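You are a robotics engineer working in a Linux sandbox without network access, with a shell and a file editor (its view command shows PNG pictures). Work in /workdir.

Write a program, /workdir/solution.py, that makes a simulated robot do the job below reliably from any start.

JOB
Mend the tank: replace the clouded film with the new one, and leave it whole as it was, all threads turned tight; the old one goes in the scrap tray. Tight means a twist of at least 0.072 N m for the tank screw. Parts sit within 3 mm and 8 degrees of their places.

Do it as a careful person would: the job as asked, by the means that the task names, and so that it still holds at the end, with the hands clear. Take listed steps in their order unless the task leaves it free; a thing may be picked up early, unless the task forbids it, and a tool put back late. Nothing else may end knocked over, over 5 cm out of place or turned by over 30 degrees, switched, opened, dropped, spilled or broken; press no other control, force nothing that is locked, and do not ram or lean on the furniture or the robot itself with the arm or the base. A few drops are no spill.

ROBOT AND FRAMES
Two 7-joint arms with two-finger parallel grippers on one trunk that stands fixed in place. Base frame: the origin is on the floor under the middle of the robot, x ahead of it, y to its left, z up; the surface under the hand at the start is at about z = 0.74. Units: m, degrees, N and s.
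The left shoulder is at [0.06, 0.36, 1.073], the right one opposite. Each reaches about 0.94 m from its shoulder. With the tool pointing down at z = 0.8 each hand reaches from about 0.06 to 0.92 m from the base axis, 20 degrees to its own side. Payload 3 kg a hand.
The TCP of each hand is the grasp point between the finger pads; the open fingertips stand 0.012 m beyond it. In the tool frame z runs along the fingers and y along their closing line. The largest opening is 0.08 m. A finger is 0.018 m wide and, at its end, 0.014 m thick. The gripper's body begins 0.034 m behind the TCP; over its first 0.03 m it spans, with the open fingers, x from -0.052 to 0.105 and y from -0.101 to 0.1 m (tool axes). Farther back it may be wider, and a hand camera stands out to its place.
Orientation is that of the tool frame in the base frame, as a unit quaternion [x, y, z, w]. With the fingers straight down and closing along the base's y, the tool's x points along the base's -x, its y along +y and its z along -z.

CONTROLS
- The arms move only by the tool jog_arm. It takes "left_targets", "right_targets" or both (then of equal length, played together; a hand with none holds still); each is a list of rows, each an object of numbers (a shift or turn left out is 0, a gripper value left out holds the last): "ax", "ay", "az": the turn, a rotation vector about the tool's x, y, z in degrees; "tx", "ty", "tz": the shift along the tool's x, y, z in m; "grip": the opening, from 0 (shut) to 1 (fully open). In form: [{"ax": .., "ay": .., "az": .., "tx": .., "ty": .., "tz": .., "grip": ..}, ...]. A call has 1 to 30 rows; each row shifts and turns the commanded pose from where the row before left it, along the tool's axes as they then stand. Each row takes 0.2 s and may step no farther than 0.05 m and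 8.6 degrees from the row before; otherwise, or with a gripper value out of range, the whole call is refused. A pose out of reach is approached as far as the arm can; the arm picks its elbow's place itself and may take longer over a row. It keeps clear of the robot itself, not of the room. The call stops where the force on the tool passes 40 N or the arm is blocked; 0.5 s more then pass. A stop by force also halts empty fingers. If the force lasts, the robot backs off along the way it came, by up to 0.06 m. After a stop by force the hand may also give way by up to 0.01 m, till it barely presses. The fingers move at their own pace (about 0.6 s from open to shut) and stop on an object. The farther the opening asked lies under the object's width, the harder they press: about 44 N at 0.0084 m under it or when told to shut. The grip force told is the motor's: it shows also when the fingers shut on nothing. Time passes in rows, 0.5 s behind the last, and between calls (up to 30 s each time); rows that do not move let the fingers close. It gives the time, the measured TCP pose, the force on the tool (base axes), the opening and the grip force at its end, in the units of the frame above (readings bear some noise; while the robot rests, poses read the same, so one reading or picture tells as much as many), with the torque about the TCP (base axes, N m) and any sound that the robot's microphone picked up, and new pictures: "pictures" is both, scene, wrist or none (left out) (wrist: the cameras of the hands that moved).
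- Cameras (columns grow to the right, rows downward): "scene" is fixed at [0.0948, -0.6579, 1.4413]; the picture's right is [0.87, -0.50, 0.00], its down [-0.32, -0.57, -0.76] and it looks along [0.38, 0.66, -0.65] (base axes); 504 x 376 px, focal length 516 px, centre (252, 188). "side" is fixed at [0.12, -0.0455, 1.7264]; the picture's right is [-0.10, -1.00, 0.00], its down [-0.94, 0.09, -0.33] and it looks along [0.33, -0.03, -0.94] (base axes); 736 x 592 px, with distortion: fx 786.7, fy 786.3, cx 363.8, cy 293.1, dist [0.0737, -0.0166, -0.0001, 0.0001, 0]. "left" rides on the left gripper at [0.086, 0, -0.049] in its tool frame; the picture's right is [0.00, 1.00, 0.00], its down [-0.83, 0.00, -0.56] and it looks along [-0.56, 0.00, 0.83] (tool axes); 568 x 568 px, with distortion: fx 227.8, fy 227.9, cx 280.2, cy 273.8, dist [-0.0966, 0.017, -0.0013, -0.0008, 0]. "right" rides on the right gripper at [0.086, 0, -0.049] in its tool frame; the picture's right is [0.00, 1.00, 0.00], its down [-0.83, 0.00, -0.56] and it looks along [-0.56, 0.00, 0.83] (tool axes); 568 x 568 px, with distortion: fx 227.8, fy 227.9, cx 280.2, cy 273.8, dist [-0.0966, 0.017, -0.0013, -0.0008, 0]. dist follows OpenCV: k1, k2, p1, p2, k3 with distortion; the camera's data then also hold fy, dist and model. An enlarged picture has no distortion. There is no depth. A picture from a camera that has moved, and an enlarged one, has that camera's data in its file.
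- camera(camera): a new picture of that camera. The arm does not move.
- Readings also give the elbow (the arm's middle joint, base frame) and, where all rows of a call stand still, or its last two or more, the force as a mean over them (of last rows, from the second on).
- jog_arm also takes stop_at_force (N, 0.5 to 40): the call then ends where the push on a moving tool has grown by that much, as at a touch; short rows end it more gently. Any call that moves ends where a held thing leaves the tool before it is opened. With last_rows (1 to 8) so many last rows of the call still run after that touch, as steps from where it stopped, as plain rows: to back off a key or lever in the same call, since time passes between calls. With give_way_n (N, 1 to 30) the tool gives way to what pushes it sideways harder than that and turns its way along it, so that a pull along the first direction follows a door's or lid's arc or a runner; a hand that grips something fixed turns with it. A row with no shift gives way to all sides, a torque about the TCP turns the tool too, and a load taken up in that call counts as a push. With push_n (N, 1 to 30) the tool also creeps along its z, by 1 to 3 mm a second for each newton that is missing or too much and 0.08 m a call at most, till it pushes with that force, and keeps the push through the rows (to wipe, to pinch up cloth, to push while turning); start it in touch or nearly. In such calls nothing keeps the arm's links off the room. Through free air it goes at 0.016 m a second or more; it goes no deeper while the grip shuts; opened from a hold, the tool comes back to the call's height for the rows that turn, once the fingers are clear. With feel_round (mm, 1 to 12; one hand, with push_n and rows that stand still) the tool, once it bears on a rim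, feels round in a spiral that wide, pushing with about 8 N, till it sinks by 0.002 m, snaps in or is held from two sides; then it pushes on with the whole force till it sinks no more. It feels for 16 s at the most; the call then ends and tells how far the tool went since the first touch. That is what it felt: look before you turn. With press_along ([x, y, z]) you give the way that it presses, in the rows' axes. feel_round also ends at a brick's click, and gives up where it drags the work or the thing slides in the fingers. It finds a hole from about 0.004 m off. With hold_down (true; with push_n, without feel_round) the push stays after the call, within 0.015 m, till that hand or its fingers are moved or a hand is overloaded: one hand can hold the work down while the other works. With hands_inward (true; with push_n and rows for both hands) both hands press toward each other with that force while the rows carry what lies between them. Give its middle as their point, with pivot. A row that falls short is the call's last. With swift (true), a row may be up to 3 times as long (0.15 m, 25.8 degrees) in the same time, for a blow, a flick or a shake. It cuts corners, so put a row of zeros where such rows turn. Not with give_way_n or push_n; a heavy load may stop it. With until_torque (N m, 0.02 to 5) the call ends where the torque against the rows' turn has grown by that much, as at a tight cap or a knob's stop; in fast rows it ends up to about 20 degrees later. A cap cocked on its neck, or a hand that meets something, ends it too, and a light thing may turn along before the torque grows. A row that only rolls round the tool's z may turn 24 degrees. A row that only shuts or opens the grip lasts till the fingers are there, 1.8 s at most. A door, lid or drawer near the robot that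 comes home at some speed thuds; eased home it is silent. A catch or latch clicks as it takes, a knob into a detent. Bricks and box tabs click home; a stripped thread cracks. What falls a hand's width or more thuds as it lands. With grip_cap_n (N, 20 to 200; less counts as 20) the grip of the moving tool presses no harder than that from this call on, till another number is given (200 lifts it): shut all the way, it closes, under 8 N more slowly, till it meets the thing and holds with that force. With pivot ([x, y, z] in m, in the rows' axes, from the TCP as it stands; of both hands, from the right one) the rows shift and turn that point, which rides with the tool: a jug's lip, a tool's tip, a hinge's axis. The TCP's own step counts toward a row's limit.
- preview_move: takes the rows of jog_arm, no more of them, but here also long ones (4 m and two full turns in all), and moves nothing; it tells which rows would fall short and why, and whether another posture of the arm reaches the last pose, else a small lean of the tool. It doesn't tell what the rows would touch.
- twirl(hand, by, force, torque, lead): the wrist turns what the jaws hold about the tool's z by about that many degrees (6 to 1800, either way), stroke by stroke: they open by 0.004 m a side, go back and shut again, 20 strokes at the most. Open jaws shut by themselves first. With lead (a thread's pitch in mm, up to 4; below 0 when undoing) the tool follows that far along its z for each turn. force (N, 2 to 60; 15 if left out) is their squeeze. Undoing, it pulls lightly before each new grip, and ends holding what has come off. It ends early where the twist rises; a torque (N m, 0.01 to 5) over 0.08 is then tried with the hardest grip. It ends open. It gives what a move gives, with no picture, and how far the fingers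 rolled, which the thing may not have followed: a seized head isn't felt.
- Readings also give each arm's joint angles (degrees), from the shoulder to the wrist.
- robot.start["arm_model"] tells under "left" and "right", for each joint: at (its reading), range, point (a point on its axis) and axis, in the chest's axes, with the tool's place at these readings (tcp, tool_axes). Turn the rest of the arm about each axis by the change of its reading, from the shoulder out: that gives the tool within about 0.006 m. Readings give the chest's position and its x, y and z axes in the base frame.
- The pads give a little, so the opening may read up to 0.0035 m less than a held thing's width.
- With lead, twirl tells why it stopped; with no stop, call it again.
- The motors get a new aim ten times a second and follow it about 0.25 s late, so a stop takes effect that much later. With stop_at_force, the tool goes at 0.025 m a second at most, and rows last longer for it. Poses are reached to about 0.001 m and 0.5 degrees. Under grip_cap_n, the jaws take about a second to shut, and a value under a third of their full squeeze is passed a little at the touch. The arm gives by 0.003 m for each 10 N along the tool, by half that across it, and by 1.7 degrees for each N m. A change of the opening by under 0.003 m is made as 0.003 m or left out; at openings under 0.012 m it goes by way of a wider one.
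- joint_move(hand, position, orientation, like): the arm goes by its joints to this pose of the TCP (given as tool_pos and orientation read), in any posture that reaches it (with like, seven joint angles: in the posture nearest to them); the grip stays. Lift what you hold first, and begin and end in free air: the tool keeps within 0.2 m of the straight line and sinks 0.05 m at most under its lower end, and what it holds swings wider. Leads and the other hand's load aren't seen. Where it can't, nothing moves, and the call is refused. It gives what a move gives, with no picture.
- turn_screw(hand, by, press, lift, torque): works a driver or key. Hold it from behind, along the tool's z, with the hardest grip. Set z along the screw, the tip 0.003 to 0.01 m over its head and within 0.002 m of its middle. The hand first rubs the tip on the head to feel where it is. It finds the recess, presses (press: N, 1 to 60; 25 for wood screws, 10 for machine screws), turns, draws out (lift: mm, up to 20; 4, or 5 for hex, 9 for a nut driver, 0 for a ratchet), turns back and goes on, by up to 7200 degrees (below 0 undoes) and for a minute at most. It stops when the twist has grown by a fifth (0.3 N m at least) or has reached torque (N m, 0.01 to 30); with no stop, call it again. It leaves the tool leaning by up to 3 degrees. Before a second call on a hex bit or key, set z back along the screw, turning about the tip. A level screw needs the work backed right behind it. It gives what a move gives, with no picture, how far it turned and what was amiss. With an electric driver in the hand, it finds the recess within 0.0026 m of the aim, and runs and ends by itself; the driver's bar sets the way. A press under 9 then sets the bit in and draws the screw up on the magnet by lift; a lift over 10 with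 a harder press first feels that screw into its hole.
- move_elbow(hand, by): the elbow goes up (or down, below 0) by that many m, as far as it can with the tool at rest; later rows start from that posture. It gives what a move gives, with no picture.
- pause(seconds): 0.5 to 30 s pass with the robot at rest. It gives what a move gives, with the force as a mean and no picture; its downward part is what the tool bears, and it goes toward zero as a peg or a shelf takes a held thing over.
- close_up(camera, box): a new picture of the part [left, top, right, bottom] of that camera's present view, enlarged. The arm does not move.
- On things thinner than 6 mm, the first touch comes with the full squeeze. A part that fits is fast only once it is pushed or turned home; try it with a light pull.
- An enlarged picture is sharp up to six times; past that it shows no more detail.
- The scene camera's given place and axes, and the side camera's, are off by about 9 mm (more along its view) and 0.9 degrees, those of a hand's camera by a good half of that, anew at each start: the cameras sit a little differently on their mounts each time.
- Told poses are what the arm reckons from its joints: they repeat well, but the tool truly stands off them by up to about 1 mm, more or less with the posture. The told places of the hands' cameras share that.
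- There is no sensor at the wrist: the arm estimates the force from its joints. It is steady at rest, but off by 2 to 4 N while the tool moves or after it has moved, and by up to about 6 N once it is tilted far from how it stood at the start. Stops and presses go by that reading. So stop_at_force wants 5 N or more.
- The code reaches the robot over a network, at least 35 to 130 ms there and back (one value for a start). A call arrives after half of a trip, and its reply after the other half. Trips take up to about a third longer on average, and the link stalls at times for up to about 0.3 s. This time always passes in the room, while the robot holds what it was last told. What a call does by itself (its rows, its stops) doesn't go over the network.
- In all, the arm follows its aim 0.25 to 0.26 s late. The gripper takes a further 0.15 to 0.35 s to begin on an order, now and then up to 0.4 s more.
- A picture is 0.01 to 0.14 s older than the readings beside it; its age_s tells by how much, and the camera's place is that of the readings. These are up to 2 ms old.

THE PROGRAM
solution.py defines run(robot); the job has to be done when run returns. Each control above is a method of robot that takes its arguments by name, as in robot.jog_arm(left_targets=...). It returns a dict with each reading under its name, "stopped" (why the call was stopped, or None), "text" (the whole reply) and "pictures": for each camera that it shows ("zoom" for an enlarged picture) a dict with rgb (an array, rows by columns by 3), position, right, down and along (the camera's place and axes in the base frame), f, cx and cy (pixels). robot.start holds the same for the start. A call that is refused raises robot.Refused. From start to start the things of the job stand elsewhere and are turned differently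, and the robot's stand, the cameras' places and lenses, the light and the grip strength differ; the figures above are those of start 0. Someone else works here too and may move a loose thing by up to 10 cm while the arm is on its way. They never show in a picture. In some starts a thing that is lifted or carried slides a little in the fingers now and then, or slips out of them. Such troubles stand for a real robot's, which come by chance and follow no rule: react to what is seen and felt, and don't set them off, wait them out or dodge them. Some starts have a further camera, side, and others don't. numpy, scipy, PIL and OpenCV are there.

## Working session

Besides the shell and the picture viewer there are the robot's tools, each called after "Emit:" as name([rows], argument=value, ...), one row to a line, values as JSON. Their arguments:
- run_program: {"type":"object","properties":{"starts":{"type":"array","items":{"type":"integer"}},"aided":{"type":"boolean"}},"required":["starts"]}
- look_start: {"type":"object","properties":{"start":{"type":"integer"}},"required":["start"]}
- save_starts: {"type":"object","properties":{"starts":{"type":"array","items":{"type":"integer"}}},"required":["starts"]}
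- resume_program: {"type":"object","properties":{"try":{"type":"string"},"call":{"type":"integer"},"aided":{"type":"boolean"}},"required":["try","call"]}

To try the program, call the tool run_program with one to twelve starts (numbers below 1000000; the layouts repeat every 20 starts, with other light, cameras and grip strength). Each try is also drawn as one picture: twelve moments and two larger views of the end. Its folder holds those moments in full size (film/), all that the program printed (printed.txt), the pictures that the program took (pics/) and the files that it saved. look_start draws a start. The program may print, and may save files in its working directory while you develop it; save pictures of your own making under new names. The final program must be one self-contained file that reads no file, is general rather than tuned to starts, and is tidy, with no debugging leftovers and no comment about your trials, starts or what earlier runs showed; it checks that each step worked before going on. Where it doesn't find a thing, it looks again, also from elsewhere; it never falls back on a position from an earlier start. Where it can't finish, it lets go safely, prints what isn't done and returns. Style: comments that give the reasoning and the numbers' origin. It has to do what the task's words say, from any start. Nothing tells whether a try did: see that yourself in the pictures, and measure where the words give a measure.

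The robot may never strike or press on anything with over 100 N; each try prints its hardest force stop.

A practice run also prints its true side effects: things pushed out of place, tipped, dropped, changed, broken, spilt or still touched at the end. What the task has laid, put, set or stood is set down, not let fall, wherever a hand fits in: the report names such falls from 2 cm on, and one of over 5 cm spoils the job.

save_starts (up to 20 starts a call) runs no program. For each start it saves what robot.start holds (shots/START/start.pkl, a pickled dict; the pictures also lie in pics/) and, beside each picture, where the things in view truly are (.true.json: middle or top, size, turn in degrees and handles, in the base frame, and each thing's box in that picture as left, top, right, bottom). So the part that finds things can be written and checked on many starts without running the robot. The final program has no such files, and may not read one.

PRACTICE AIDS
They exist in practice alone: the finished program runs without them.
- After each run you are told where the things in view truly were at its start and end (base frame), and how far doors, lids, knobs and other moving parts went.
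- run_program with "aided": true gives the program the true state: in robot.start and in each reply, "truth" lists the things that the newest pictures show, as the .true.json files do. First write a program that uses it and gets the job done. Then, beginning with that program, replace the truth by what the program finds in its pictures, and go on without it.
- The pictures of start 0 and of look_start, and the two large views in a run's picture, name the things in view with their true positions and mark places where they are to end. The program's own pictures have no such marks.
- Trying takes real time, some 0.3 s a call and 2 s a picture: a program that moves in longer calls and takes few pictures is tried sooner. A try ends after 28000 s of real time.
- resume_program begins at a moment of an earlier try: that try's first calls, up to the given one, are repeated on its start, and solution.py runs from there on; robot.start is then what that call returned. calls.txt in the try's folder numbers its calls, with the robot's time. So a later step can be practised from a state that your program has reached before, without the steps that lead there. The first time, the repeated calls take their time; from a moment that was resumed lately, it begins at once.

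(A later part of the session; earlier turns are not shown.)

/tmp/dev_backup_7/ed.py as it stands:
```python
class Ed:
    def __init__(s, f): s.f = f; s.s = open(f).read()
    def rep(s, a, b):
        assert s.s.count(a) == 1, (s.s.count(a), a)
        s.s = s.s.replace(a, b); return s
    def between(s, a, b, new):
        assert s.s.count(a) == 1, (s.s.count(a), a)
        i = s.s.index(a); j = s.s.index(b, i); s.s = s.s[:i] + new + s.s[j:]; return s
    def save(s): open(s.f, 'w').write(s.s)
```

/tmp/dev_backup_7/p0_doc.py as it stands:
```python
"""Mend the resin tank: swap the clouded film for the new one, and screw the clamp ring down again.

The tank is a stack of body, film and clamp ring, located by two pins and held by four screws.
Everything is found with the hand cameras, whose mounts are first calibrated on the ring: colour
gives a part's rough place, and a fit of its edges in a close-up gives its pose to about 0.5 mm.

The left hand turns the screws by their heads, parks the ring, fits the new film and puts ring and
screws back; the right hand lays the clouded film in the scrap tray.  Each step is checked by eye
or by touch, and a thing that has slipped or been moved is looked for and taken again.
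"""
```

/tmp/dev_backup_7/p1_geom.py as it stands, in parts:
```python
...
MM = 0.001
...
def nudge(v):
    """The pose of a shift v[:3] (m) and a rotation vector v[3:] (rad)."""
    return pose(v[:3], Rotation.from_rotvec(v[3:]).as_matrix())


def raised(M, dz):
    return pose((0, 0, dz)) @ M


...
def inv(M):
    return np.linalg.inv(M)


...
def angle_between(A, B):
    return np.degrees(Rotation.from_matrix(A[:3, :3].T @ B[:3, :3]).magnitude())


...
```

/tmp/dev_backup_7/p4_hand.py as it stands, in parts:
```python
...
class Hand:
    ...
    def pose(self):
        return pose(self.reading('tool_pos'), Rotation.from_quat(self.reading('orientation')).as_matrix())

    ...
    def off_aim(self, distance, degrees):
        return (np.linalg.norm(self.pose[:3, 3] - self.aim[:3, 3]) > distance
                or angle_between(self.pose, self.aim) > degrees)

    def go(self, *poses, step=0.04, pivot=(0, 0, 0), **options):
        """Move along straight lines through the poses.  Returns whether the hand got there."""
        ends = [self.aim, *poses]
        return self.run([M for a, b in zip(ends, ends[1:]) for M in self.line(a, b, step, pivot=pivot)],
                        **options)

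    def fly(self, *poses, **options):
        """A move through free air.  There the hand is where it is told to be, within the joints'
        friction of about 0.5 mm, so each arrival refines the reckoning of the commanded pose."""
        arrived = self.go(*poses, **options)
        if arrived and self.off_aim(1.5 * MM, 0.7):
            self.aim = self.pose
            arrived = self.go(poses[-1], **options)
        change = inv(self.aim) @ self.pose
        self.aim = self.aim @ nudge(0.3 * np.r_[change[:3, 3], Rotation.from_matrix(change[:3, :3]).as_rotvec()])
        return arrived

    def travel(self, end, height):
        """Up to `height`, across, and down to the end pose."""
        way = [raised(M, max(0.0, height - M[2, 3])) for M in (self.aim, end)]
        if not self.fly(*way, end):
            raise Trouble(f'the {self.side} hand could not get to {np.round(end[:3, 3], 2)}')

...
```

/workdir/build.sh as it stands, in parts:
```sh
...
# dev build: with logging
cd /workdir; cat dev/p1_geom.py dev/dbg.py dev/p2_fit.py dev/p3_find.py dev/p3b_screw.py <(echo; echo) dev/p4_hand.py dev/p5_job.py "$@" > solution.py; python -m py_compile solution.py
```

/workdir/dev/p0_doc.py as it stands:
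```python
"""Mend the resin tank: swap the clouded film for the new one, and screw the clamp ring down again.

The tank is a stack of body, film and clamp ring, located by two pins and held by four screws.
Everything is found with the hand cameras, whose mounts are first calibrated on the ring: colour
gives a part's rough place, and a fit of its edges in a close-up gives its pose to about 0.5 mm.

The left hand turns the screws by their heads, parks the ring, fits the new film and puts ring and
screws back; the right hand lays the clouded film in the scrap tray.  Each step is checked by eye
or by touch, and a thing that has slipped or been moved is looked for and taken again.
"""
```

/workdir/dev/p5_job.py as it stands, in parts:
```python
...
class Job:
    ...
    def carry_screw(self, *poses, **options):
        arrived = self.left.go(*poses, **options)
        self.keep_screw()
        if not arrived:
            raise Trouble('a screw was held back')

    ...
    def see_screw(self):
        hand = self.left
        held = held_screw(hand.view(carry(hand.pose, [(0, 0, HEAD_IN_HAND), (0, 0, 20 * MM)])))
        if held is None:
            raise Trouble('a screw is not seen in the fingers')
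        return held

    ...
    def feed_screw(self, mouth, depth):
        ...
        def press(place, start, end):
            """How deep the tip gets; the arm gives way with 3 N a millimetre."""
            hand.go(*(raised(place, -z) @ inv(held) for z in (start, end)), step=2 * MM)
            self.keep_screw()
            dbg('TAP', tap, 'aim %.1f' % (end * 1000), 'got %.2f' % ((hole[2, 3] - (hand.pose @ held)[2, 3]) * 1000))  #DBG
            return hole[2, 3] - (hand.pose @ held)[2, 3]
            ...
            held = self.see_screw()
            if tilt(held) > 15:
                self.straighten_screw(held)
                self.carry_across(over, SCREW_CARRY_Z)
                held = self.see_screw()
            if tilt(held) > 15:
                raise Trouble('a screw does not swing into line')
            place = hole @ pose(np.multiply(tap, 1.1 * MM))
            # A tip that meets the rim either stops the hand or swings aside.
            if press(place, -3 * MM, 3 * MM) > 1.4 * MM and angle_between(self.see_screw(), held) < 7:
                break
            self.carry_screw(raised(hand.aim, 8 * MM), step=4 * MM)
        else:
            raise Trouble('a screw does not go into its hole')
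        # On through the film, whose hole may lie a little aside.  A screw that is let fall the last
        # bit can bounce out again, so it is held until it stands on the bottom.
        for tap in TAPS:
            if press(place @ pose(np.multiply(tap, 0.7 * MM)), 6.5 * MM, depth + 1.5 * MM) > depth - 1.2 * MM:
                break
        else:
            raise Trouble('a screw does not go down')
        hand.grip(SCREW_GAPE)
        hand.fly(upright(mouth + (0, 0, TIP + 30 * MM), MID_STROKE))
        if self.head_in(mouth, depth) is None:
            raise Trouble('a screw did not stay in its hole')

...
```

```bash
cd /workdir && python - <<'PY'
import sys
sys.path.insert(0,'dev')
from ed import Ed
(Ed('dev/p4_hand.py').between("    def fly(self, *poses, **options):","    def travel(self, end, height):",
'''    def reckon(self, trust):
        """In free air the hand is where it is told to be, within the joints' friction of about 0.5 mm.

        So the reckoning of the commanded pose moves toward the reading, by the share `trust`."""
        change = inv(self.aim) @ self.pose
        self.aim = self.aim @ nudge(trust * np.r_[change[:3, 3], Rotation.from_matrix(change[:3, :3]).as_rotvec()])

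    def fly(self, *poses, **options):
        """A move through free air, which is corrected if it ends off its aim."""
        arrived = self.go(*poses, **options)
        if arrived and self.off_aim(1.5 * MM, 0.7):
            self.reckon(1)
            arrived = self.go(poses[-1], **options)
        self.reckon(0.3)
        return arrived

''').save())
(Ed('dev/p5_job.py')
 .rep('''            """How deep the tip gets; the arm gives way with 3 N a millimetre."""''','''            """How deep the tip gets, to about 1.4 mm; arm and pads give way with 2 N a millimetre."""''')
 .rep('''            # A tip that meets the rim either stops the hand or swings aside.
            if press(place, -3 * MM, 3 * MM) > 1.4 * MM and angle_between(self.see_screw(), held) < 7:
                break
            self.carry_screw(raised(hand.aim, 8 * MM), step=4 * MM)
''','''            hand.reckon(0.8)
            # A tip that meets the rim either stops the hand or swings aside.  The stub at the tip is
            # thinner than the thread, so it takes a second light push to show that both are in.
            if (press(place, -3 * MM, 3 * MM) > 1.4 * MM and angle_between(self.see_screw(), held) < 7
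                    and press(place, 3 * MM, 6 * MM) > 4 * MM):
                break
            self.carry_screw(raised(place, 5 * MM) @ inv(held), step=4 * MM)
''')
 .rep("if press(place @ pose(np.multiply(tap, 0.7 * MM)), 6.5 * MM, depth + 1.5 * MM)","if press(place @ pose(np.multiply(tap, 0.7 * MM)), 5.5 * MM, depth + 1.5 * MM)")
 .save())
PY
./build.sh
```

```text
(no output)
```

Emit:
run_program(starts=[106,115,140,116,102,56,51,55], aided=true)

```text
start 106: the program ran to its end; ended at 1248 s after 613 calls; force stops 0; side effects: none; picture: runs/046_start106/film.png
truly, at the start (base frame, m): film middle [0.542, 0.152, 0.763], turned 78.0 degrees; blue clamp ring middle [0.53, -0.075, 0.782], turned -90.0 degrees; tank screw middle [0.483, -0.025, 0.78], turned -90.0 degrees; tank screw middle [0.483, -0.125, 0.78], turned -90.0 degrees; tank screw middle [0.577, -0.025, 0.78], turned -90.0 degrees; tank screw middle [0.577, -0.125, 0.78], turned -90.0 degrees; clouded film middle [0.53, -0.075, 0.783], turned -90.0 degrees; scrap tray top [0.5, -0.305, 0.753], turned 90.0 degrees; resin tank leaflet middle [0.748, -0.049, 0.873], turned -93.0 degrees; scrap tray middle [0.5, -0.305, 0.76], turned -90.0 degrees; stubby screwdriver middle [0.335, -0.242, 0.797], turned 95.0 degrees; teal work t-shirt middle [0.799, 0.315, 0.781], its own corners (two of the hem, then the upper outer ends) [[0.843, 0.451, 0.742], [0.817, 0.315, 0.741], [0.722, 0.401, 0.743], [0.878, 0.385, 0.741]], the middle of its top edge [0.79, 0.176, 0.749], 13% lying open; resin tank body middle [0.53, -0.075, 0.769], turned -90.0 degrees; resin tank parts board middle [0.46, -0.075, 0.759], turned -90.0 degrees; folded teal t-shirt middle [0.477, 0.441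, 0.769], turned -89.0 degrees
truly, at the end (base frame, m): film middle [0.533, -0.074, 0.783], turned 90.0 degrees; blue clamp ring middle [0.533, -0.074, 0.782], turned -90.0 degrees; tank screw middle [0.486, -0.024, 0.78], turned -21.0 degrees; tank screw middle [0.485, -0.124, 0.78], turned 104.0 degrees; tank screw middle [0.58, -0.025, 0.78], turned -76.0 degrees; tank screw middle [0.579, -0.125, 0.78], turned -43.0 degrees; clouded film middle [0.496, -0.304, 0.761], turned 1.0 degrees; scrap tray top [0.504, -0.307, 0.753], turned 89.0 degrees; folded teal t-shirt middle [0.477, 0.441, 0.769], turned -89.0 degrees; stubby screwdriver middle [0.337, -0.241, 0.797], turned 95.0 degrees; folded teal t-shirt middle [0.494, 0.446, 0.749], turned -91.0 degrees; scrap tray middle [0.504, -0.307, 0.76], turned -91.0 degrees
The tank is mended.

start 115: the program ran to its end; ended at 1954 s after 1144 calls; force stops 3, the hardest at 40 N; side effects: none; picture: runs/046_start115/film.png
truly, at the start (base frame, m): film middle [0.52, 0.17, 0.761], turned -92.0 degrees; blue clamp ring middle [0.53, -0.025, 0.782], turned -90.0 degrees; tank screw middle [0.483, 0.025, 0.78], turned -90.0 degrees; tank screw middle [0.483, -0.075, 0.78], turned -90.0 degrees; tank screw middle [0.577, 0.025, 0.78], turned -90.0 degrees; tank screw middle [0.577, -0.075, 0.78], turned -90.0 degrees; clouded film middle [0.53, -0.025, 0.783], turned -90.0 degrees; scrap tray top [0.5, -0.255, 0.753], turned 90.0 degrees; teal work t-shirt middle [0.799, 0.365, 0.781], its own corners (two of the hem, then the upper outer ends) [[0.843, 0.501, 0.742], [0.817, 0.365, 0.741], [0.722, 0.451, 0.743], [0.878, 0.435, 0.741]], the middle of its top edge [0.79, 0.226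, 0.749], 13% lying open; scrap tray middle [0.5, -0.255, 0.76], turned -90.0 degrees; resin tank leaflet middle [0.748, -0.001, 0.873], turned -88.0 degrees; folded teal t-shirt middle [0.477, 0.491, 0.769], turned -89.0 degrees; resin tank body middle [0.53, -0.025, 0.769], turned -90.0 degrees; folded teal t-shirt middle [0.494, 0.496, 0.749], turned -91.0 degrees; stubby screwdriver middle [0.335, -0.192, 0.797], turned 95.0 degrees; resin tank parts board middle [0.46, -0.025, 0.759], turned -90.0 degrees
truly, at the end (base frame, m): film middle [0.526, -0.026, 0.783], turned -90.0 degrees; blue clamp ring middle [0.526, -0.026, 0.782], turned -90.0 degrees; tank screw middle [0.479, 0.024, 0.784], turned -98.0 degrees; tank screw middle [0.377, 0.005, 0.752], turned 125.0 degrees; tank screw middle [0.573, 0.024, 0.784], turned -116.0 degrees; tank screw middle [0.377, -0.017, 0.752], turned 123.0 degrees; clouded film middle [0.497, -0.255, 0.761], turned 0.0 degrees; scrap tray top [0.498, -0.261, 0.753], turned 90.0 degrees; folded teal t-shirt middle [0.477, 0.491, 0.769], turned -89.0 degrees; stubby screwdriver middle [0.329, -0.194, 0.797], turned 81.0 degrees; folded teal t-shirt middle [0.494, 0.496, 0.749], turned -91.0 degrees; scrap tray middle [0.498, -0.261, 0.76], turned -90.0 degrees
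a screw does not go down; trying again
the left hand could not get to [ 0.55 -0.15  0.87]; trying again
the left hand could not get to [ 0.57 -0.08  0.83]; trying again
the left hand could not get to [ 0.57 -0.08  0.83]; trying again
the left hand could not get to [ 0.57 -0.08  0.83]; trying again
the left hand could not get to [ 0.57 -0.08  0.83]; trying again
a screw does not go down; trying again
the left hand could not get to [ 0.55 -0.15  0.87]; trying again
a screw lies badly in the fingers; trying again
a screw is no longer held by its head; trying again
a screw is no longer held by its head; trying again
a screw lies badly in the fingers; trying again
Stopped: a screw lies badly in the fingers. Not done: put the screws back, drive the screws in, tighten the screws.

start 140: the program ran to its end; ended at 1224 s after 621 calls; force stops 0; side effects: none; picture: runs/046_start140/film.png
truly, at the start (base frame, m): film middle [0.438, 0.14, 0.765], turned 82.0 degrees; blue clamp ring middle [0.53, -0.075, 0.782], turned -90.0 degrees; tank screw middle [0.483, -0.025, 0.78], turned -90.0 degrees; tank screw middle [0.483, -0.125, 0.78], turned -90.0 degrees; tank screw middle [0.577, -0.025, 0.78], turned -90.0 degrees; tank screw middle [0.577, -0.125, 0.78], turned -90.0 degrees; clouded film middle [0.53, -0.075, 0.783], turned -90.0 degrees; scrap tray top [0.5, -0.305, 0.753], turned 90.0 degrees; scrap tray middle [0.5, -0.305, 0.76], turned -90.0 degrees; stubby screwdriver middle [0.335, -0.242, 0.797], turned 95.0 degrees; resin tank body middle [0.53, -0.075, 0.769], turned -90.0 degrees; resin tank parts board middle [0.46, -0.075, 0.759], turned -90.0 degrees; resin tank leaflet middle [0.747, -0.097, 0.873], turned -92.0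 degrees; folded teal t-shirt middle [0.476, 0.441, 0.769], turned -89.0 degrees
truly, at the end (base frame, m): film middle [0.529, -0.079, 0.783], turned -90.0 degrees; blue clamp ring middle [0.529, -0.079, 0.782], turned -90.0 degrees; tank screw middle [0.483, -0.029, 0.78], turned -157.0 degrees; tank screw middle [0.482, -0.129, 0.78], turned -105.0 degrees; tank screw middle [0.577, -0.029, 0.78], turned 180.0 degrees; tank screw middle [0.576, -0.129, 0.78], turned -70.0 degrees; clouded film middle [0.498, -0.309, 0.761], turned 0.0 degrees; scrap tray top [0.5, -0.308, 0.753], turned 90.0 degrees; folded teal t-shirt middle [0.476, 0.441, 0.769], turned -89.0 degrees; stubby screwdriver middle [0.334, -0.244, 0.797], turned 95.0 degrees; folded teal t-shirt middle [0.494, 0.446, 0.749], turned -91.0 degrees; scrap tray middle [0.5, -0.308, 0.76], turned -90.0 degrees
The tank is mended.

start 116: the program ran to its end; ended at 1232 s after 620 calls; force stops 0; side effects: none; picture: runs/046_start116/film.png
truly, at the start (base frame, m): film middle [0.491, 0.134, 0.765], turned -44.0 degrees; blue clamp ring middle [0.58, -0.075, 0.782], turned -90.0 degrees; tank screw middle [0.533, -0.025, 0.78], turned -90.0 degrees; tank screw middle [0.533, -0.125, 0.78], turned -90.0 degrees; tank screw middle [0.627, -0.025, 0.78], turned -90.0 degrees; tank screw middle [0.627, -0.125, 0.78], turned -90.0 degrees; clouded film middle [0.58, -0.075, 0.783], turned -90.0 degrees; scrap tray top [0.55, -0.305, 0.753], turned 90.0 degrees; scrap tray middle [0.55, -0.305, 0.76], turned -90.0 degrees; stubby screwdriver middle [0.385, -0.242, 0.797], turned 95.0 degrees; folded teal t-shirt middle [0.527, 0.441, 0.769], turned -89.0 degrees;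 resin tank body middle [0.58, -0.075, 0.769], turned -90.0 degrees; folded teal t-shirt middle [0.544, 0.446, 0.749], turned -91.0 degrees; teal work t-shirt middle [0.849, 0.315, 0.781], its own corners (two of the hem, then the upper outer ends) [[0.893, 0.451, 0.742], [0.867, 0.315, 0.741], [0.772, 0.401, 0.743], [0.928, 0.385, 0.741]], the middle of its top edge [0.84, 0.176, 0.749], 13% lying open; resin tank parts board middle [0.51, -0.075, 0.759], turned -90.0 degrees; resin tank leaflet middle [0.806, -0.083, 0.873], turned -94.0 degrees
truly, at the end (base frame, m): film middle [0.578, -0.077, 0.783], turned -90.0 degrees; blue clamp ring middle [0.578, -0.077, 0.782], turned -90.0 degrees; tank screw middle [0.532, -0.027, 0.78], turned -78.0 degrees; tank screw middle [0.532, -0.127, 0.78], turned -120.0 degrees; tank screw middle [0.626, -0.027, 0.78], turned -24.0 degrees; tank screw middle [0.626, -0.127, 0.78], turned -149.0 degrees; clouded film middle [0.547, -0.307, 0.761], turned 0.0 degrees; scrap tray top [0.549, -0.307, 0.753], turned 90.0 degrees; stubby screwdriver middle [0.384, -0.243, 0.797], turned 95.0 degrees; folded teal t-shirt middle [0.527, 0.441, 0.769], turned -89.0 degrees; folded teal t-shirt middle [0.544, 0.446, 0.749], turned -91.0 degrees; scrap tray middle [0.549, -0.307, 0.76], turned -90.0 degrees
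The tank is mended.

start 102: the program ran to its end; ended at 1223 s after 610 calls; force stops 0; side effects: none; picture: runs/046_start102/film.png
truly, at the start (base frame, m): film middle [0.421, 0.352, 0.766], turned 176.0 degrees; blue clamp ring middle [0.53, 0.125, 0.782], turned -90.0 degrees; tank screw middle [0.483, 0.175, 0.78], turned -90.0 degrees; tank screw middle [0.483, 0.075, 0.78], turned -90.0 degrees; tank screw middle [0.577, 0.175, 0.78], turned -90.0 degrees; tank screw middle [0.577, 0.075, 0.78], turned -90.0 degrees; clouded film middle [0.53, 0.125, 0.783], turned -90.0 degrees; scrap tray top [0.5, -0.105, 0.753], turned 90.0 degrees; stubby screwdriver middle [0.335, -0.042, 0.797], turned 95.0 degrees; scrap tray middle [0.5, -0.105, 0.76], turned -90.0 degrees; resin tank body middle [0.53, 0.125, 0.769], turned -90.0 degrees; resin tank parts board middle [0.46, 0.125, 0.759], turned -90.0 degrees; resin tank leaflet middle [0.747, 0.05, 0.873], turned -91.0 degrees; folded teal t-shirt middle [0.477, 0.641, 0.769], turned -89.0 degrees; folded teal t-shirt middle [0.494, 0.646, 0.749], turned -91.0 degrees
truly, at the end (base frame, m): film middle [0.531, 0.122, 0.783], turned 90.0 degrees; blue clamp ring middle [0.531, 0.122, 0.782], turned -90.0 degrees; tank screw middle [0.484, 0.172, 0.78], turned -64.0 degrees; tank screw middle [0.484, 0.072, 0.78], turned -165.0 degrees; tank screw middle [0.578, 0.172, 0.78], turned -25.0 degrees; tank screw middle [0.578, 0.072, 0.78], turned -21.0 degrees; clouded film middle [0.5, -0.107, 0.761], turned 0.0 degrees; scrap tray top [0.501, -0.108, 0.753], turned 90.0 degrees; folded teal t-shirt middle [0.477, 0.641, 0.769], turned -89.0 degrees; stubby screwdriver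 middle [0.335, -0.044, 0.797], turned 95.0 degrees; folded teal t-shirt middle [0.494, 0.646, 0.749], turned -91.0 degrees; scrap tray middle [0.501, -0.108, 0.76], turned -90.0 degrees
The tank is mended.

start 56: the program ran to its end; ended at 1273 s after 642 calls; force stops 0; side effects: none; picture: runs/046_start56/film.png
truly, at the start (base frame, m): film middle [0.491, 0.134, 0.765], turned -44.0 degrees; blue clamp ring middle [0.58, -0.075, 0.782], turned -90.0 degrees; tank screw middle [0.533, -0.025, 0.78], turned -90.0 degrees; tank screw middle [0.533, -0.125, 0.78], turned -90.0 degrees; tank screw middle [0.627, -0.025, 0.78], turned -90.0 degrees; tank screw middle [0.627, -0.125, 0.78], turned -90.0 degrees; clouded film middle [0.58, -0.075, 0.783], turned -90.0 degrees; scrap tray top [0.55, -0.305, 0.753], turned 90.0 degrees; stubby screwdriver middle [0.385, -0.242, 0.797], turned 95.0 degrees; scrap tray middle [0.55, -0.305, 0.76], turned -90.0 degrees; resin tank body middle [0.58, -0.075, 0.769], turned -90.0 degrees; folded teal t-shirt middle [0.527, 0.441, 0.769], turned -89.0 degrees; resin tank parts board middle [0.51, -0.075, 0.759], turned -90.0 degrees; resin tank leaflet middle [0.806, -0.083, 0.873], turned -94.0 degrees; folded teal t-shirt middle [0.544, 0.446, 0.749], turned -91.0 degrees
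truly, at the end (base frame, m): film middle [0.582, -0.07, 0.783], turned -90.0 degrees; blue clamp ring middle [0.581, -0.07, 0.782], turned -90.0 degrees; tank screw middle [0.534, -0.021, 0.78], turned -159.0 degrees; tank screw middle [0.534, -0.121, 0.78], turned -71.0 degrees; tank screw middle [0.628, -0.021, 0.78], turned 153.0 degrees; tank screw middle [0.628, -0.121, 0.78], turned -111.0 degrees; clouded film middle [0.558, -0.307, 0.761], turned 5.0 degrees; scrap tray top [0.55, -0.3, 0.753], turned 90.0 degrees; folded teal t-shirt middle [0.527, 0.441, 0.769], turned -89.0 degrees; stubby screwdriver middle [0.386, -0.239, 0.797], turned 95.0 degrees; folded teal t-shirt middle [0.544, 0.446, 0.749], turned -91.0 degrees; scrap tray middle [0.55, -0.3, 0.76], turned -90.0 degrees
the new film is no longer where it was; looking again
The tank is mended.

start 51: the program ran to its end; ended at 1269 s after 618 calls; force stops 0; side effects: none; picture: runs/046_start51/film.png
truly, at the start (base frame, m): film middle [0.442, 0.306, 0.765], turned 56.0 degrees; blue clamp ring middle [0.53, 0.075, 0.782], turned -90.0 degrees; tank screw middle [0.483, 0.125, 0.78], turned -90.0 degrees; tank screw middle [0.483, 0.025, 0.78], turned -90.0 degrees; tank screw middle [0.577, 0.125, 0.78], turned -90.0 degrees; tank screw middle [0.577, 0.025, 0.78], turned -90.0 degrees; clouded film middle [0.53, 0.075, 0.783], turned -90.0 degrees; scrap tray top [0.5, -0.155, 0.753], turned 90.0 degrees; stubby screwdriver middle [0.335, -0.092, 0.797], turned 95.0 degrees; scrap tray middle [0.5, -0.155, 0.76], turned -90.0 degrees; resin tank body middle [0.53, 0.075, 0.769], turned -90.0 degrees; resin tank parts board middle [0.46, 0.075, 0.759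], turned -90.0 degrees; folded teal t-shirt middle [0.476, 0.591, 0.769], turned -89.0 degrees; folded teal t-shirt middle [0.493, 0.596, 0.749], turned -91.0 degrees; resin tank leaflet middle [0.756, 0.095, 0.873], turned -95.0 degrees; teal work t-shirt middle [0.799, 0.466, 0.781], its own corners (two of the hem, then the upper outer ends) [[0.843, 0.601, 0.742], [0.817, 0.465, 0.741], [0.722, 0.551, 0.743], [0.877, 0.535, 0.741]], the middle of its top edge [0.79, 0.326, 0.749], 13% lying open
truly, at the end (base frame, m): film middle [0.528, 0.077, 0.783], turned -90.0 degrees; blue clamp ring middle [0.529, 0.077, 0.782], turned -89.0 degrees; tank screw middle [0.482, 0.127, 0.78], turned -1.0 degrees; tank screw middle [0.482, 0.027, 0.78], turned -99.0 degrees; tank screw middle [0.576, 0.128, 0.78], turned -110.0 degrees; tank screw middle [0.576, 0.028, 0.78], turned -67.0 degrees; clouded film middle [0.498, -0.145, 0.761], turned 6.0 degrees; scrap tray top [0.499, -0.153, 0.753], turned 90.0 degrees; folded teal t-shirt middle [0.476, 0.591, 0.769], turned -89.0 degrees; stubby screwdriver middle [0.334, -0.09, 0.797], turned 95.0 degrees; folded teal t-shirt middle [0.493, 0.596, 0.749], turned -91.0 degrees; scrap tray middle [0.499, -0.153, 0.76], turned -90.0 degrees
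The tank is mended.

start 55: the program ran to its end; ended at 1190 s after 601 calls; force stops 0; side effects: none; picture: runs/046_start55/film.png
truly, at the start (base frame, m): film middle [0.52, 0.17, 0.761], turned -92.0 degrees; blue clamp ring middle [0.53, -0.025, 0.782], turned -90.0 degrees; tank screw middle [0.483, 0.025, 0.78], turned -90.0 degrees; tank screw middle [0.483, -0.075, 0.78], turned -90.0 degrees; tank screw middle [0.577, 0.025, 0.78], turned -90.0 degrees; tank screw middle [0.577, -0.075, 0.78], turned -90.0 degrees; clouded film middle [0.53, -0.025, 0.783], turned -90.0 degrees; scrap tray top [0.5, -0.255, 0.753], turned 90.0 degrees; scrap tray middle [0.5, -0.255, 0.76], turned -90.0 degrees; stubby screwdriver middle [0.335, -0.192, 0.797], turned 95.0 degrees; folded teal t-shirt middle [0.476, 0.491, 0.769], turned -89.0 degrees; folded teal t-shirt middle [0.493, 0.496, 0.749], turned -91.0 degrees; teal work t-shirt middle [0.799, 0.366, 0.781], its own corners (two of the hem, then the upper outer ends) [[0.843, 0.501, 0.742], [0.817, 0.365, 0.741], [0.722, 0.451, 0.743], [0.877, 0.435, 0.741]], the middle of its top edge [0.79, 0.226, 0.749], 13% lying open; resin tank body middle [0.53, -0.025, 0.769], turned -90.0 degrees; resin tank leaflet middle [0.748, -0.001, 0.873], turned -88.0 degrees; resin tank parts board middle [0.46, -0.025, 0.759], turned -90.0 degrees
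truly, at the end (base frame, m): film middle [0.529, -0.021, 0.783], turned -90.0 degrees; blue clamp ring middle [0.529, -0.021, 0.782], turned -90.0 degrees; tank screw middle [0.482, 0.029, 0.78], turned -74.0 degrees; tank screw middle [0.482, -0.071, 0.78], turned -169.0 degrees; tank screw middle [0.576, 0.029, 0.78], turned -132.0 degrees; tank screw middle [0.576, -0.071, 0.78], turned -73.0 degrees; clouded film middle [0.497, -0.255, 0.761], turned 0.0 degrees; scrap tray top [0.5, -0.252, 0.753], turned 90.0 degrees; folded teal t-shirt middle [0.476, 0.491, 0.769], turned -89.0 degrees; stubby screwdriver middle [0.334, -0.189, 0.797], turned 95.0 degrees; folded teal t-shirt middle [0.493, 0.496, 0.749], turned -91.0 degrees; scrap tray middle [0.5, -0.252, 0.76], turned -90.0 degrees
The tank is mended.
```

```bash
cd /workdir && grep -E "STEP put the s|PRINT" runs/046_start115/log.txt; grep -n "stopped" runs/046_start115/log.txt | grep -v "as much as was asked" | sed -E "s/ +/ /g; s/J7 [-0-9.]* //" | cut -c1-330 | head -14; python dev/feeds.py '046_*'
```

```text
[385 695] STEP put the screws back
[454 800] PRINT a screw does not go down; trying again
[618 1085] PRINT the left hand could not get to [ 0.55 -0.15  0.87]; trying again
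[621 1089] PRINT the left hand could not get to [ 0.57 -0.08  0.83]; trying again
[624 1092] PRINT the left hand could not get to [ 0.57 -0.08  0.83]; trying again
[627 1095] PRINT the left hand could not get to [ 0.57 -0.08  0.83]; trying again
[630 1098] PRINT the left hand could not get to [ 0.57 -0.08  0.83]; trying again
[701 1202] PRINT a screw does not go down; trying again
[826 1402] PRINT the left hand could not get to [ 0.55 -0.15  0.87]; trying again
[1017 1725] PRINT a screw lies badly in the fingers; trying again
[1058 1801] PRINT a screw is no longer held by its head; trying again
[1100 1876] PRINT a screw is no longer held by its head; trying again
[1140 1948] PRINT a screw lies badly in the fingers; trying again
[1142 1950] PRINT Stopped: a screw lies badly in the fingers. Not done: put the screws back, drive the screws in, tighten the screws.
293:[298 588] l 7 at [346. 205.7 774. ] yaw -80 err [-0.11 0.22 2.9 0.2 0.07 -0.13] F [ 0.2 -1.5 -0.8] M [0.04 0.09 0.01] open 8.2/31 {'stopped': 'stopped in row 7 (left hand): the force on the tool passed its limit at 40 N (the readings are from after the stop); the commanded pose is now the measured one', 'stops so far': '1, t
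295:[299 590] l 5 at [345.3 204.8 774. ] yaw -80 err [-0.24 0.13 2.9 0.04 0.05 -0.13] F [ 1.1 -0.6 0.1] M [ 0.08 0.29 -0.1 ] open 8.2/31 {'stopped': 'stopped in row 5 (left hand): the force on the tool passed its limit at 40 N (the readings are from after the stop); the commanded pose is now the measured one', 'stops so far': '2
454:[444 776] l 9 at [578. -79.4 802.8] yaw -79 err [ 1.67 -1.59 6.68 -0.06 0.13 -0.14] F [-1.5 -0.5 4.4] M [ 0.08 0.14 -0.11] open 7.8/31 {'stopped': 'stopped in row 9 (left hand): the force on the tool passed its limit at 40 N (the readings are from after the stop); the commanded pose is now the measured one', 'stops so far': 
66 arrival error pct 50/90/97/max [0.71 1.14 1.45 1.5 ]
0 0.5 23 rim taps>1: 0 deep taps>1: 21 >5: 1 side force median 1.4
0.5 1 27 rim taps>1: 2 deep taps>1: 27 >5: 2 side force median 2.2
1 1.5 16 rim taps>1: 2 deep taps>1: 16 >5: 0 side force median 1.7
046_start102 460 put the sc err [0.13 0.81 0.27] held [ 0.2  0.1  9.2  2.2 -1.1  0. ] taps 1 4 F 3
046_start106 415 put the sc err [1.   0.4  0.45] held [ 1.3  0.4  7.8  7.8 -0.6  0. ] taps 1 2 F 5
046_start106 442 put the sc err [ 0.17 -0.4   0.14] held [ 0.6  0.4  8.5  6.5  0.4 -0. ] taps 1 2 F 5
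046_start115 273 take the s err [ 0.   -0.67  0.25] held [ 1.8  0.   7.  -2.9  0.2  0. ] taps 5 9 F 7
046_start115 428 put the sc err [0.36 0.93 0.83] held [  0.7   0.    7.4 -12.1   7.1   0.8] taps 1 16 F 7
046_start115 675 put the sc err [-0.26  0.34  0.5 ] held [ 1.   0.1  6.6 -2.9 -0.5 -0. ] taps 1 16 F 3
046_start56 441 put the sc err [-0.8   0.16  0.27] held [-0.3  0.   7.8  8.1  0.2 -0. ] taps 1 2 F 3
```

```bash
cd /workdir && cat > F <<'EOF'
#!/bin/bash
# F run from to: feeding log
./L $1 $2 $3 700 | sed -E 's/paint.*//; s/J7 [-0-9.]* //; s/M \[[^]]*\] //; s/\((tanksc|clouded),[^)]*\),?//g; s/head \[[^]]*\] axis \[[^]]*\] //; s/\{stop_at[^}]*\}//; s/yaw -80 //; s/\{stops so far[^}]*\}//; s/\{stopped.*/STOP/; s/(err \[[^ ]* [^ ]* [^ ]*) [^]]*\]/\1]/; s/open [0-9./]*//' | grep -v "truth \[\]" | awk '/TAP/{sub(/^\[[0-9 ]*\] /,""); printf " %s", $0; next}{printf "\n%s",$0}' | cut -c1-150
EOF
chmod +x F; ./F 046_start115 273 302; echo; ./F 046_start115 662 690; echo; for r in 046_start115 045_start115 046_start106 046_start140 046_start116 046_start102 046_start56 046_start51 046_start55; do echo -n "$r held z: "; grep -oE "SCREW score.*held \[[^]]*\]" runs/$r/log.txt | sed -E 's/.*held \[//' | awk '{printf "%.1f ",$3}' | cut -c1-110; echo; done
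```

```text
[273 560] l 15 at [344.7 205.6 789.] err [0. -0.67 0.25] F [-1.3 -2.4 0.6]  
[275 561] SCREW score 0.54 held [1.75 0.05 7.04 -2.94 0.15 0.]
[276 564] l 5 at [345.4 204.2 783.8] err [0.09 -0.42 4.01] F [-3.6 -1.8 12.5]   TAP (0, 0, 0) aim 3.0 got -1.01
[277 565] l 2 at [344.8 204.5 787.5] err [-0.51 -0.12 -0.29] F [-0.1 -3.3 -0.5]  
[279 566] SCREW score 0.53 held [1.12 0.05 7.43 -1.64 -0.7 -0.01]
[280 568] l 4 at [345.9 203.7 783.9] err [0.64 -0.33 3.74] F [-1.8 1. 10.9]   TAP (-1, 0, 0) aim 3.0 got -0.74
[281 569] l 2 at [346. 203.6 788.3] err [0.74 -0.43 0.14] F [0.7 -1. -2.1]  
[283 570] SCREW score 0.52 held [0.7 0.13 7.77 -3.07 -0.22 -0.01]
[284 572] l 5 at [345.3 206.7 783.8] err [0.39 0.01 3.29] F [-1.9 0.3 8.7]   TAP (1, 0, 0) aim 3.0 got -0.29
[285 573] l 2 at [345.4 207.2 788.2] err [0.49 0.51 -0.31] F [0.5 -0.4 -1.2]  
[287 574] SCREW score 0.51 held [1.1 0.08 7.43 -1.04 0.61 0.01]
[288 576] l 5 at [343.1 204.7 783.8] err [-0.75 -0.39 3.61] F [-2.3 1. 8.2]   TAP (0, -1, 0) aim 3.0 got -0.60
[289 577] l 2 at [343.1 205. 788.] err [-0.75 -0.09 -0.19] F [0.2 -0.7 -1.8]  
[291 578] SCREW score 0.54 held [1.95 0.05 6.79 -1.66 1.94 0.03]
[292 580] l 5 at [346. 205.2 779.7] err [-0.23 0.41 0.1] F [-1.4 -0.5 0.1]   TAP (0, 1, 0) aim 3.0 got 2.90
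[294 581] SCREW score 0.52 held [-0.59 0.16 8.54 -0.65 -2.05 -0.01]
[295 583] l 3 at [345.8 205.2 776.6] err [-0.43 0.41 -0.] F [-1.1 -1.6 -0.4]   TAP (0, 1, 0) aim 6.0 got 6.00
[296 584] l 4 at [346.1 205.2 773.9] err [-0.13 0.41 2.8] F [-3.1 -1.2 8.1]   TAP (0, 0, 0) aim 11.5 got 8.70
[297 586] l 7 at [346.1 205. 773.9] err [-0.25 0.89 2.8] F [-5.2 0.2 9.7]   TAP (-1, 0, 0) aim 11.5 got 8.70
[298 588] l 7 at [346. 205.7 774.] err [-0.11 0.22 2.9] F [0.2 -1.5 -0.8]  STOP TAP (1, 0, 0) aim 11.5 got 8.59
[299 590] l 5 at [345.3 204.8 774.] err [-0.24 0.13 2.9] F [1.1 -0.6 0.1]  STOP TAP (0, -1, 0) aim 11.5 got 8.60
[300 592] l 5 at [346.4 205.3 773.8] err [-0.52 0.38 2.7] F [-6.4 -0.7 9.]   TAP (0, 1, 0) aim 11.5 got 8.80
[301 594] l 7 at [346.3 204.8 773.8] err [0.64 0.82 2.7] F [-3.1 0.8 11.1]   TAP (-1, -1, 0) aim 11.5 got 8.80
[302 596] l 7 at [346.5 204.8 773.8] err [-0.54 0.57 2.7] F [-6.5 -0.9 9.1]   TAP (-1, 1, 0) aim 11.5 got 8.80


[662 1133] fit clamp_ring share 0.98 pose [526.2 -26.68 785.75] head 89.95 tilt 0.21 moved [-0.66 -0. -0.4 -0.29 -0.25 0.07] 
[664 1135] HOLE score -0.02 off [1.07 0.91 3.99] axis [-0.12 0.26 -0.96]
[665 1138] l 9 at [342.8 137.2 801.] err [0. -0.18 0.19] F [0. -0.8 -1.]  
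[667 1139] fit screw_strip share 0.89 pose [342.26 188.3 758.65] head 89.86 tilt 0.14 moved [0.04 0.6 -0.02 0. -0.04 -0.02] 
[669 1140] HOLE score 0.32 off [0.13 0.35 7.56] axis [-0.01 0. -1.]
[670 1141] l 1 at [343.1 137.1 801.1] err [0.3 -0.22 0.23] F [0.4 -1.1 -1.1]  
[671 1142] l 1 at [342.4 137.2 786.] err [0.09 -0.21 -0.06] F [0.8 -0.1 -1.2]  
[672 1144] l 6  at [342.2 137.5 773.8] err [-0.11 0.09 -0.26] F [0.9 -0.2 -0.6]  
[673 1145] l 1 at [342.2 137.5 773.9] err [-0.11 0.09 -0.16] F [1. -0.1 -0.7]  
[674 1146] l 4 at [342.7 137.5 789.3] err [0.39 0.09 0.24] F [-0.1 -0.3 -2.3]  
[675 1150] l 14 at [478.9 -76.3 816.3] err [-0.26 0.34 0.5] F [-0.6 -0.9 -0.4]  
[677 1151] SCREW score 0.61 held [1.04 0.1 6.57 -2.89 -0.54 -0.01]
[678 1153] l 6 at [480.2 -77. 806.] err [0.62 0.68 -0.36] F [1.5 -0.8 -1.1]   TAP (0, 0, 0) aim 3.0 got 3.36
[680 1154] truth [(film,[0.527,-0.026,0.783],-90.0,0),(bluecl,[0.527,-0.026,0.782],-90.0,0),]
[680 1154] SCREW score 0.49 held [-1.09 0.08 8. -2.16 -4.41 -0.08]
[681 1156] l 3 at [480. -77.1 803.8] err [0.42 0.58 0.44] F [1. -0.3 -0.9]   TAP (0, 0, 0) aim 6.0 got 5.56
[682 1158] l 5 at [480.5 -77. 799.6] err [0.92 0.68 3.64] F [-1.1 2. 8.1]   TAP (0, 0, 0) aim 13.4 got 9.76
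[683 1160] l 8 at [480.4 -78.2 799.6] err [0.7 0.17 3.64] F [-0.9 1.4 8.2]   TAP (-1, 0, 0) aim 13.4 got 9.76
[684 1162] l 9 at [480.1 -77.3 800.1] err [0.64 -0.31 4.14] F [-0.7 0. 8.5]   TAP (1, 0, 0) aim 13.4 got 9.26
[685 1164] l 8 at [480. -77.5 800.1] err [1.11 0.31 4.14] F [1.9 -1. 7.1]   TAP (0, -1, 0) aim 13.4 got 9.27
[686 1167] l 9 at [481. -77.1 799.7] err [0.73 0.46 3.74] F [-0.8 1.6 6.6]   TAP (0, 1, 0) aim 13.4 got 9.66
[687 1169] l 9 at [479.7 -78.4 799.7] err [0.69 0.09 3.74] F [0.1 1.2 7.4]   TAP (-1, -1, 0) aim 13.4 got 9.66
[688 1172] l 9 at [480.8 -77.9 799.8] err [0.41 0.35 3.84] F [-1.1 2.3 7.5]   TAP (-1, 1, 0) aim 13.4 got 9.56
[689 1174] l 9 at [479. -76.9 799.5] err [0.23 0.22 3.54] F [2.5 -0.5 4.6]   TAP (1, -1, 0) aim 13.4 got 9.87
[690 1176] l 9 at [479.5 -76.6 799.7] err [-0.65 0.27 3.74] F [-0.4 0.5 5.5]   TAP (1, 1, 0) aim 13.4 got 9.66

046_start115 held z: 7.8 9.2 7.0 7.4 7.8 7.4 6.8 8.5 7.4 8.4 8.0 9.2 7.5 8.5 7.4 8.1 6.6 7.6 6.6 8.0 5.8 6.3 

045_start115 held z: 7.7 9.6 6.6 6.5 7.0 8.4 7.5 8.2 6.7 7.2 7.1 10.0 7.0 7.2 7.0 7.9 7.4 7.5 7.4 8.0 6.6 6.5 6.5 7.2 7.2 7.9 

046_start106 held z: 9.1 9.5 8.9 8.7 8.6 9.2 8.9 10.2 8.2 9.2 8.4 8.8 7.8 8.0 8.5 8.7 9.5 9.7 

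046_start140 held z: 9.3 9.8 8.1 9.8 7.7 8.8 8.0 9.1 8.3 8.9 9.0 8.7 8.6 8.7 8.7 9.0 

046_start116 held z: 8.4 8.3 9.2 9.9 8.6 8.6 8.7 8.6 8.1 8.3 9.5 9.8 8.0 8.5 8.3 8.4 8.8 9.3 

046_start102 held z: 8.4 8.5 9.0 9.2 8.2 8.9 8.0 8.4 9.7 9.7 9.6 9.7 9.9 10.2 9.2 9.0 

046_start56 held z: 8.4 9.0 8.6 8.7 8.5 8.7 8.3 9.2 8.7 9.2 8.0 8.5 7.8 8.3 9.2 8.9 8.9 8.8 

046_start51 held z: 9.1 10.3 9.1 9.4 8.4 9.0 8.1 8.9 8.4 8.9 8.8 9.4 8.2 8.7 8.3 8.6 

046_start55 held z: 8.0 9.3 9.0 9.7 8.6 9.2 8.3 9.6 9.0 9.0 8.8 9.3 8.0 8.3 7.9 9.2 
```

```bash
cd /workdir && ls && wc -l dev/*.py && cat build.sh final.sh
```

```text
F
L
R
S
T
__pycache__
build.sh
dev
final.sh
mont.py
pics
runs
shots
solution.py
start0
tools_sum.py
v
   116 dev/base.py
     1 dev/cfg.py
    81 dev/dbg.py
    37 dev/e1.py
    25 dev/e2.py
    17 dev/e3.py
    14 dev/e4.py
    16 dev/e5.py
    21 dev/e6.py
    27 dev/e7.py
    14 dev/e8.py
    12 dev/e9.py
     9 dev/ed.py
    21 dev/feeds.py
    17 dev/margins.py
    24 dev/mkstate.py
    36 dev/off.py
    10 dev/p0_doc.py
   113 dev/p1_geom.py
   284 dev/p2_fit.py
   124 dev/p3_find.py
   196 dev/p3b_screw.py
   171 dev/p4_hand.py
   737 dev/p5_job.py
     9 dev/pics.py
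    15 dev/shift.py
   143 dev/state.py
    14 dev/t1.py
    19 dev/t10.py
    23 dev/t11.py
    44 dev/t12.py
     8 dev/t13.py
    12 dev/t14.py
    11 dev/t15.py
    34 dev/t16.py
     9 dev/t17.py
    12 dev/t18.py
    12 dev/t19.py
    40 dev/t2.py
    14 dev/t20.py
    14 dev/t21.py
    21 dev/t22.py
    35 dev/t23.py
    21 dev/t3.py
    10 dev/t4.py
    32 dev/t5.py
    25 dev/t6.py
    17 dev/t7.py
     5 dev/t8.py
    10 dev/t9.py
    15 dev/tcp.py
    43 dev/x1.py
     8 dev/x10.py
    15 dev/x11.py
    17 dev/x12.py
    28 dev/x13.py
    18 dev/x14.py
    19 dev/x15.py
    16 dev/x16.py
    19 dev/x17.py
    57 dev/x2.py
     8 dev/x3.py
    13 dev/x4.py
    48 dev/x5.py
    45 dev/x6.py
    45 dev/x7.py
    18 dev/x8.py
    16 dev/x9.py
    12 dev/xlib.py
  3192 total
#!/bin/bash
# dev build: with logging
cd /workdir; cat dev/p1_geom.py dev/dbg.py dev/p2_fit.py dev/p3_find.py dev/p3b_screw.py <(echo; echo) dev/p4_hand.py dev/p5_job.py "$@" > solution.py; python -m py_compile solution.py
#!/bin/bash
# the clean build
cd /workdir; python - <<'PY'
import re
parts = [open(f'dev/{n}.py').read() for n in ('p1_geom', 'p2_fit', 'p3_find', 'p3b_screw', 'p4_hand', 'p5_job')]
text = open('dev/p0_doc.py').read() + '\n\n\n'.join(p.strip('\n') for p in parts) + '\n'
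text = ''.join(l for l in text.splitlines(True) if not l.rstrip().endswith('#DBG'))
assert not re.search(r'dbg|DBG|keep\(view|Counted', text)
open('solution.py', 'w').write(text)
PY
python -m py_compile solution.py; python -m pyflakes solution.py 2>/dev/null; wc solution.py; awk 'length > 120' solution.py | wc -l
```

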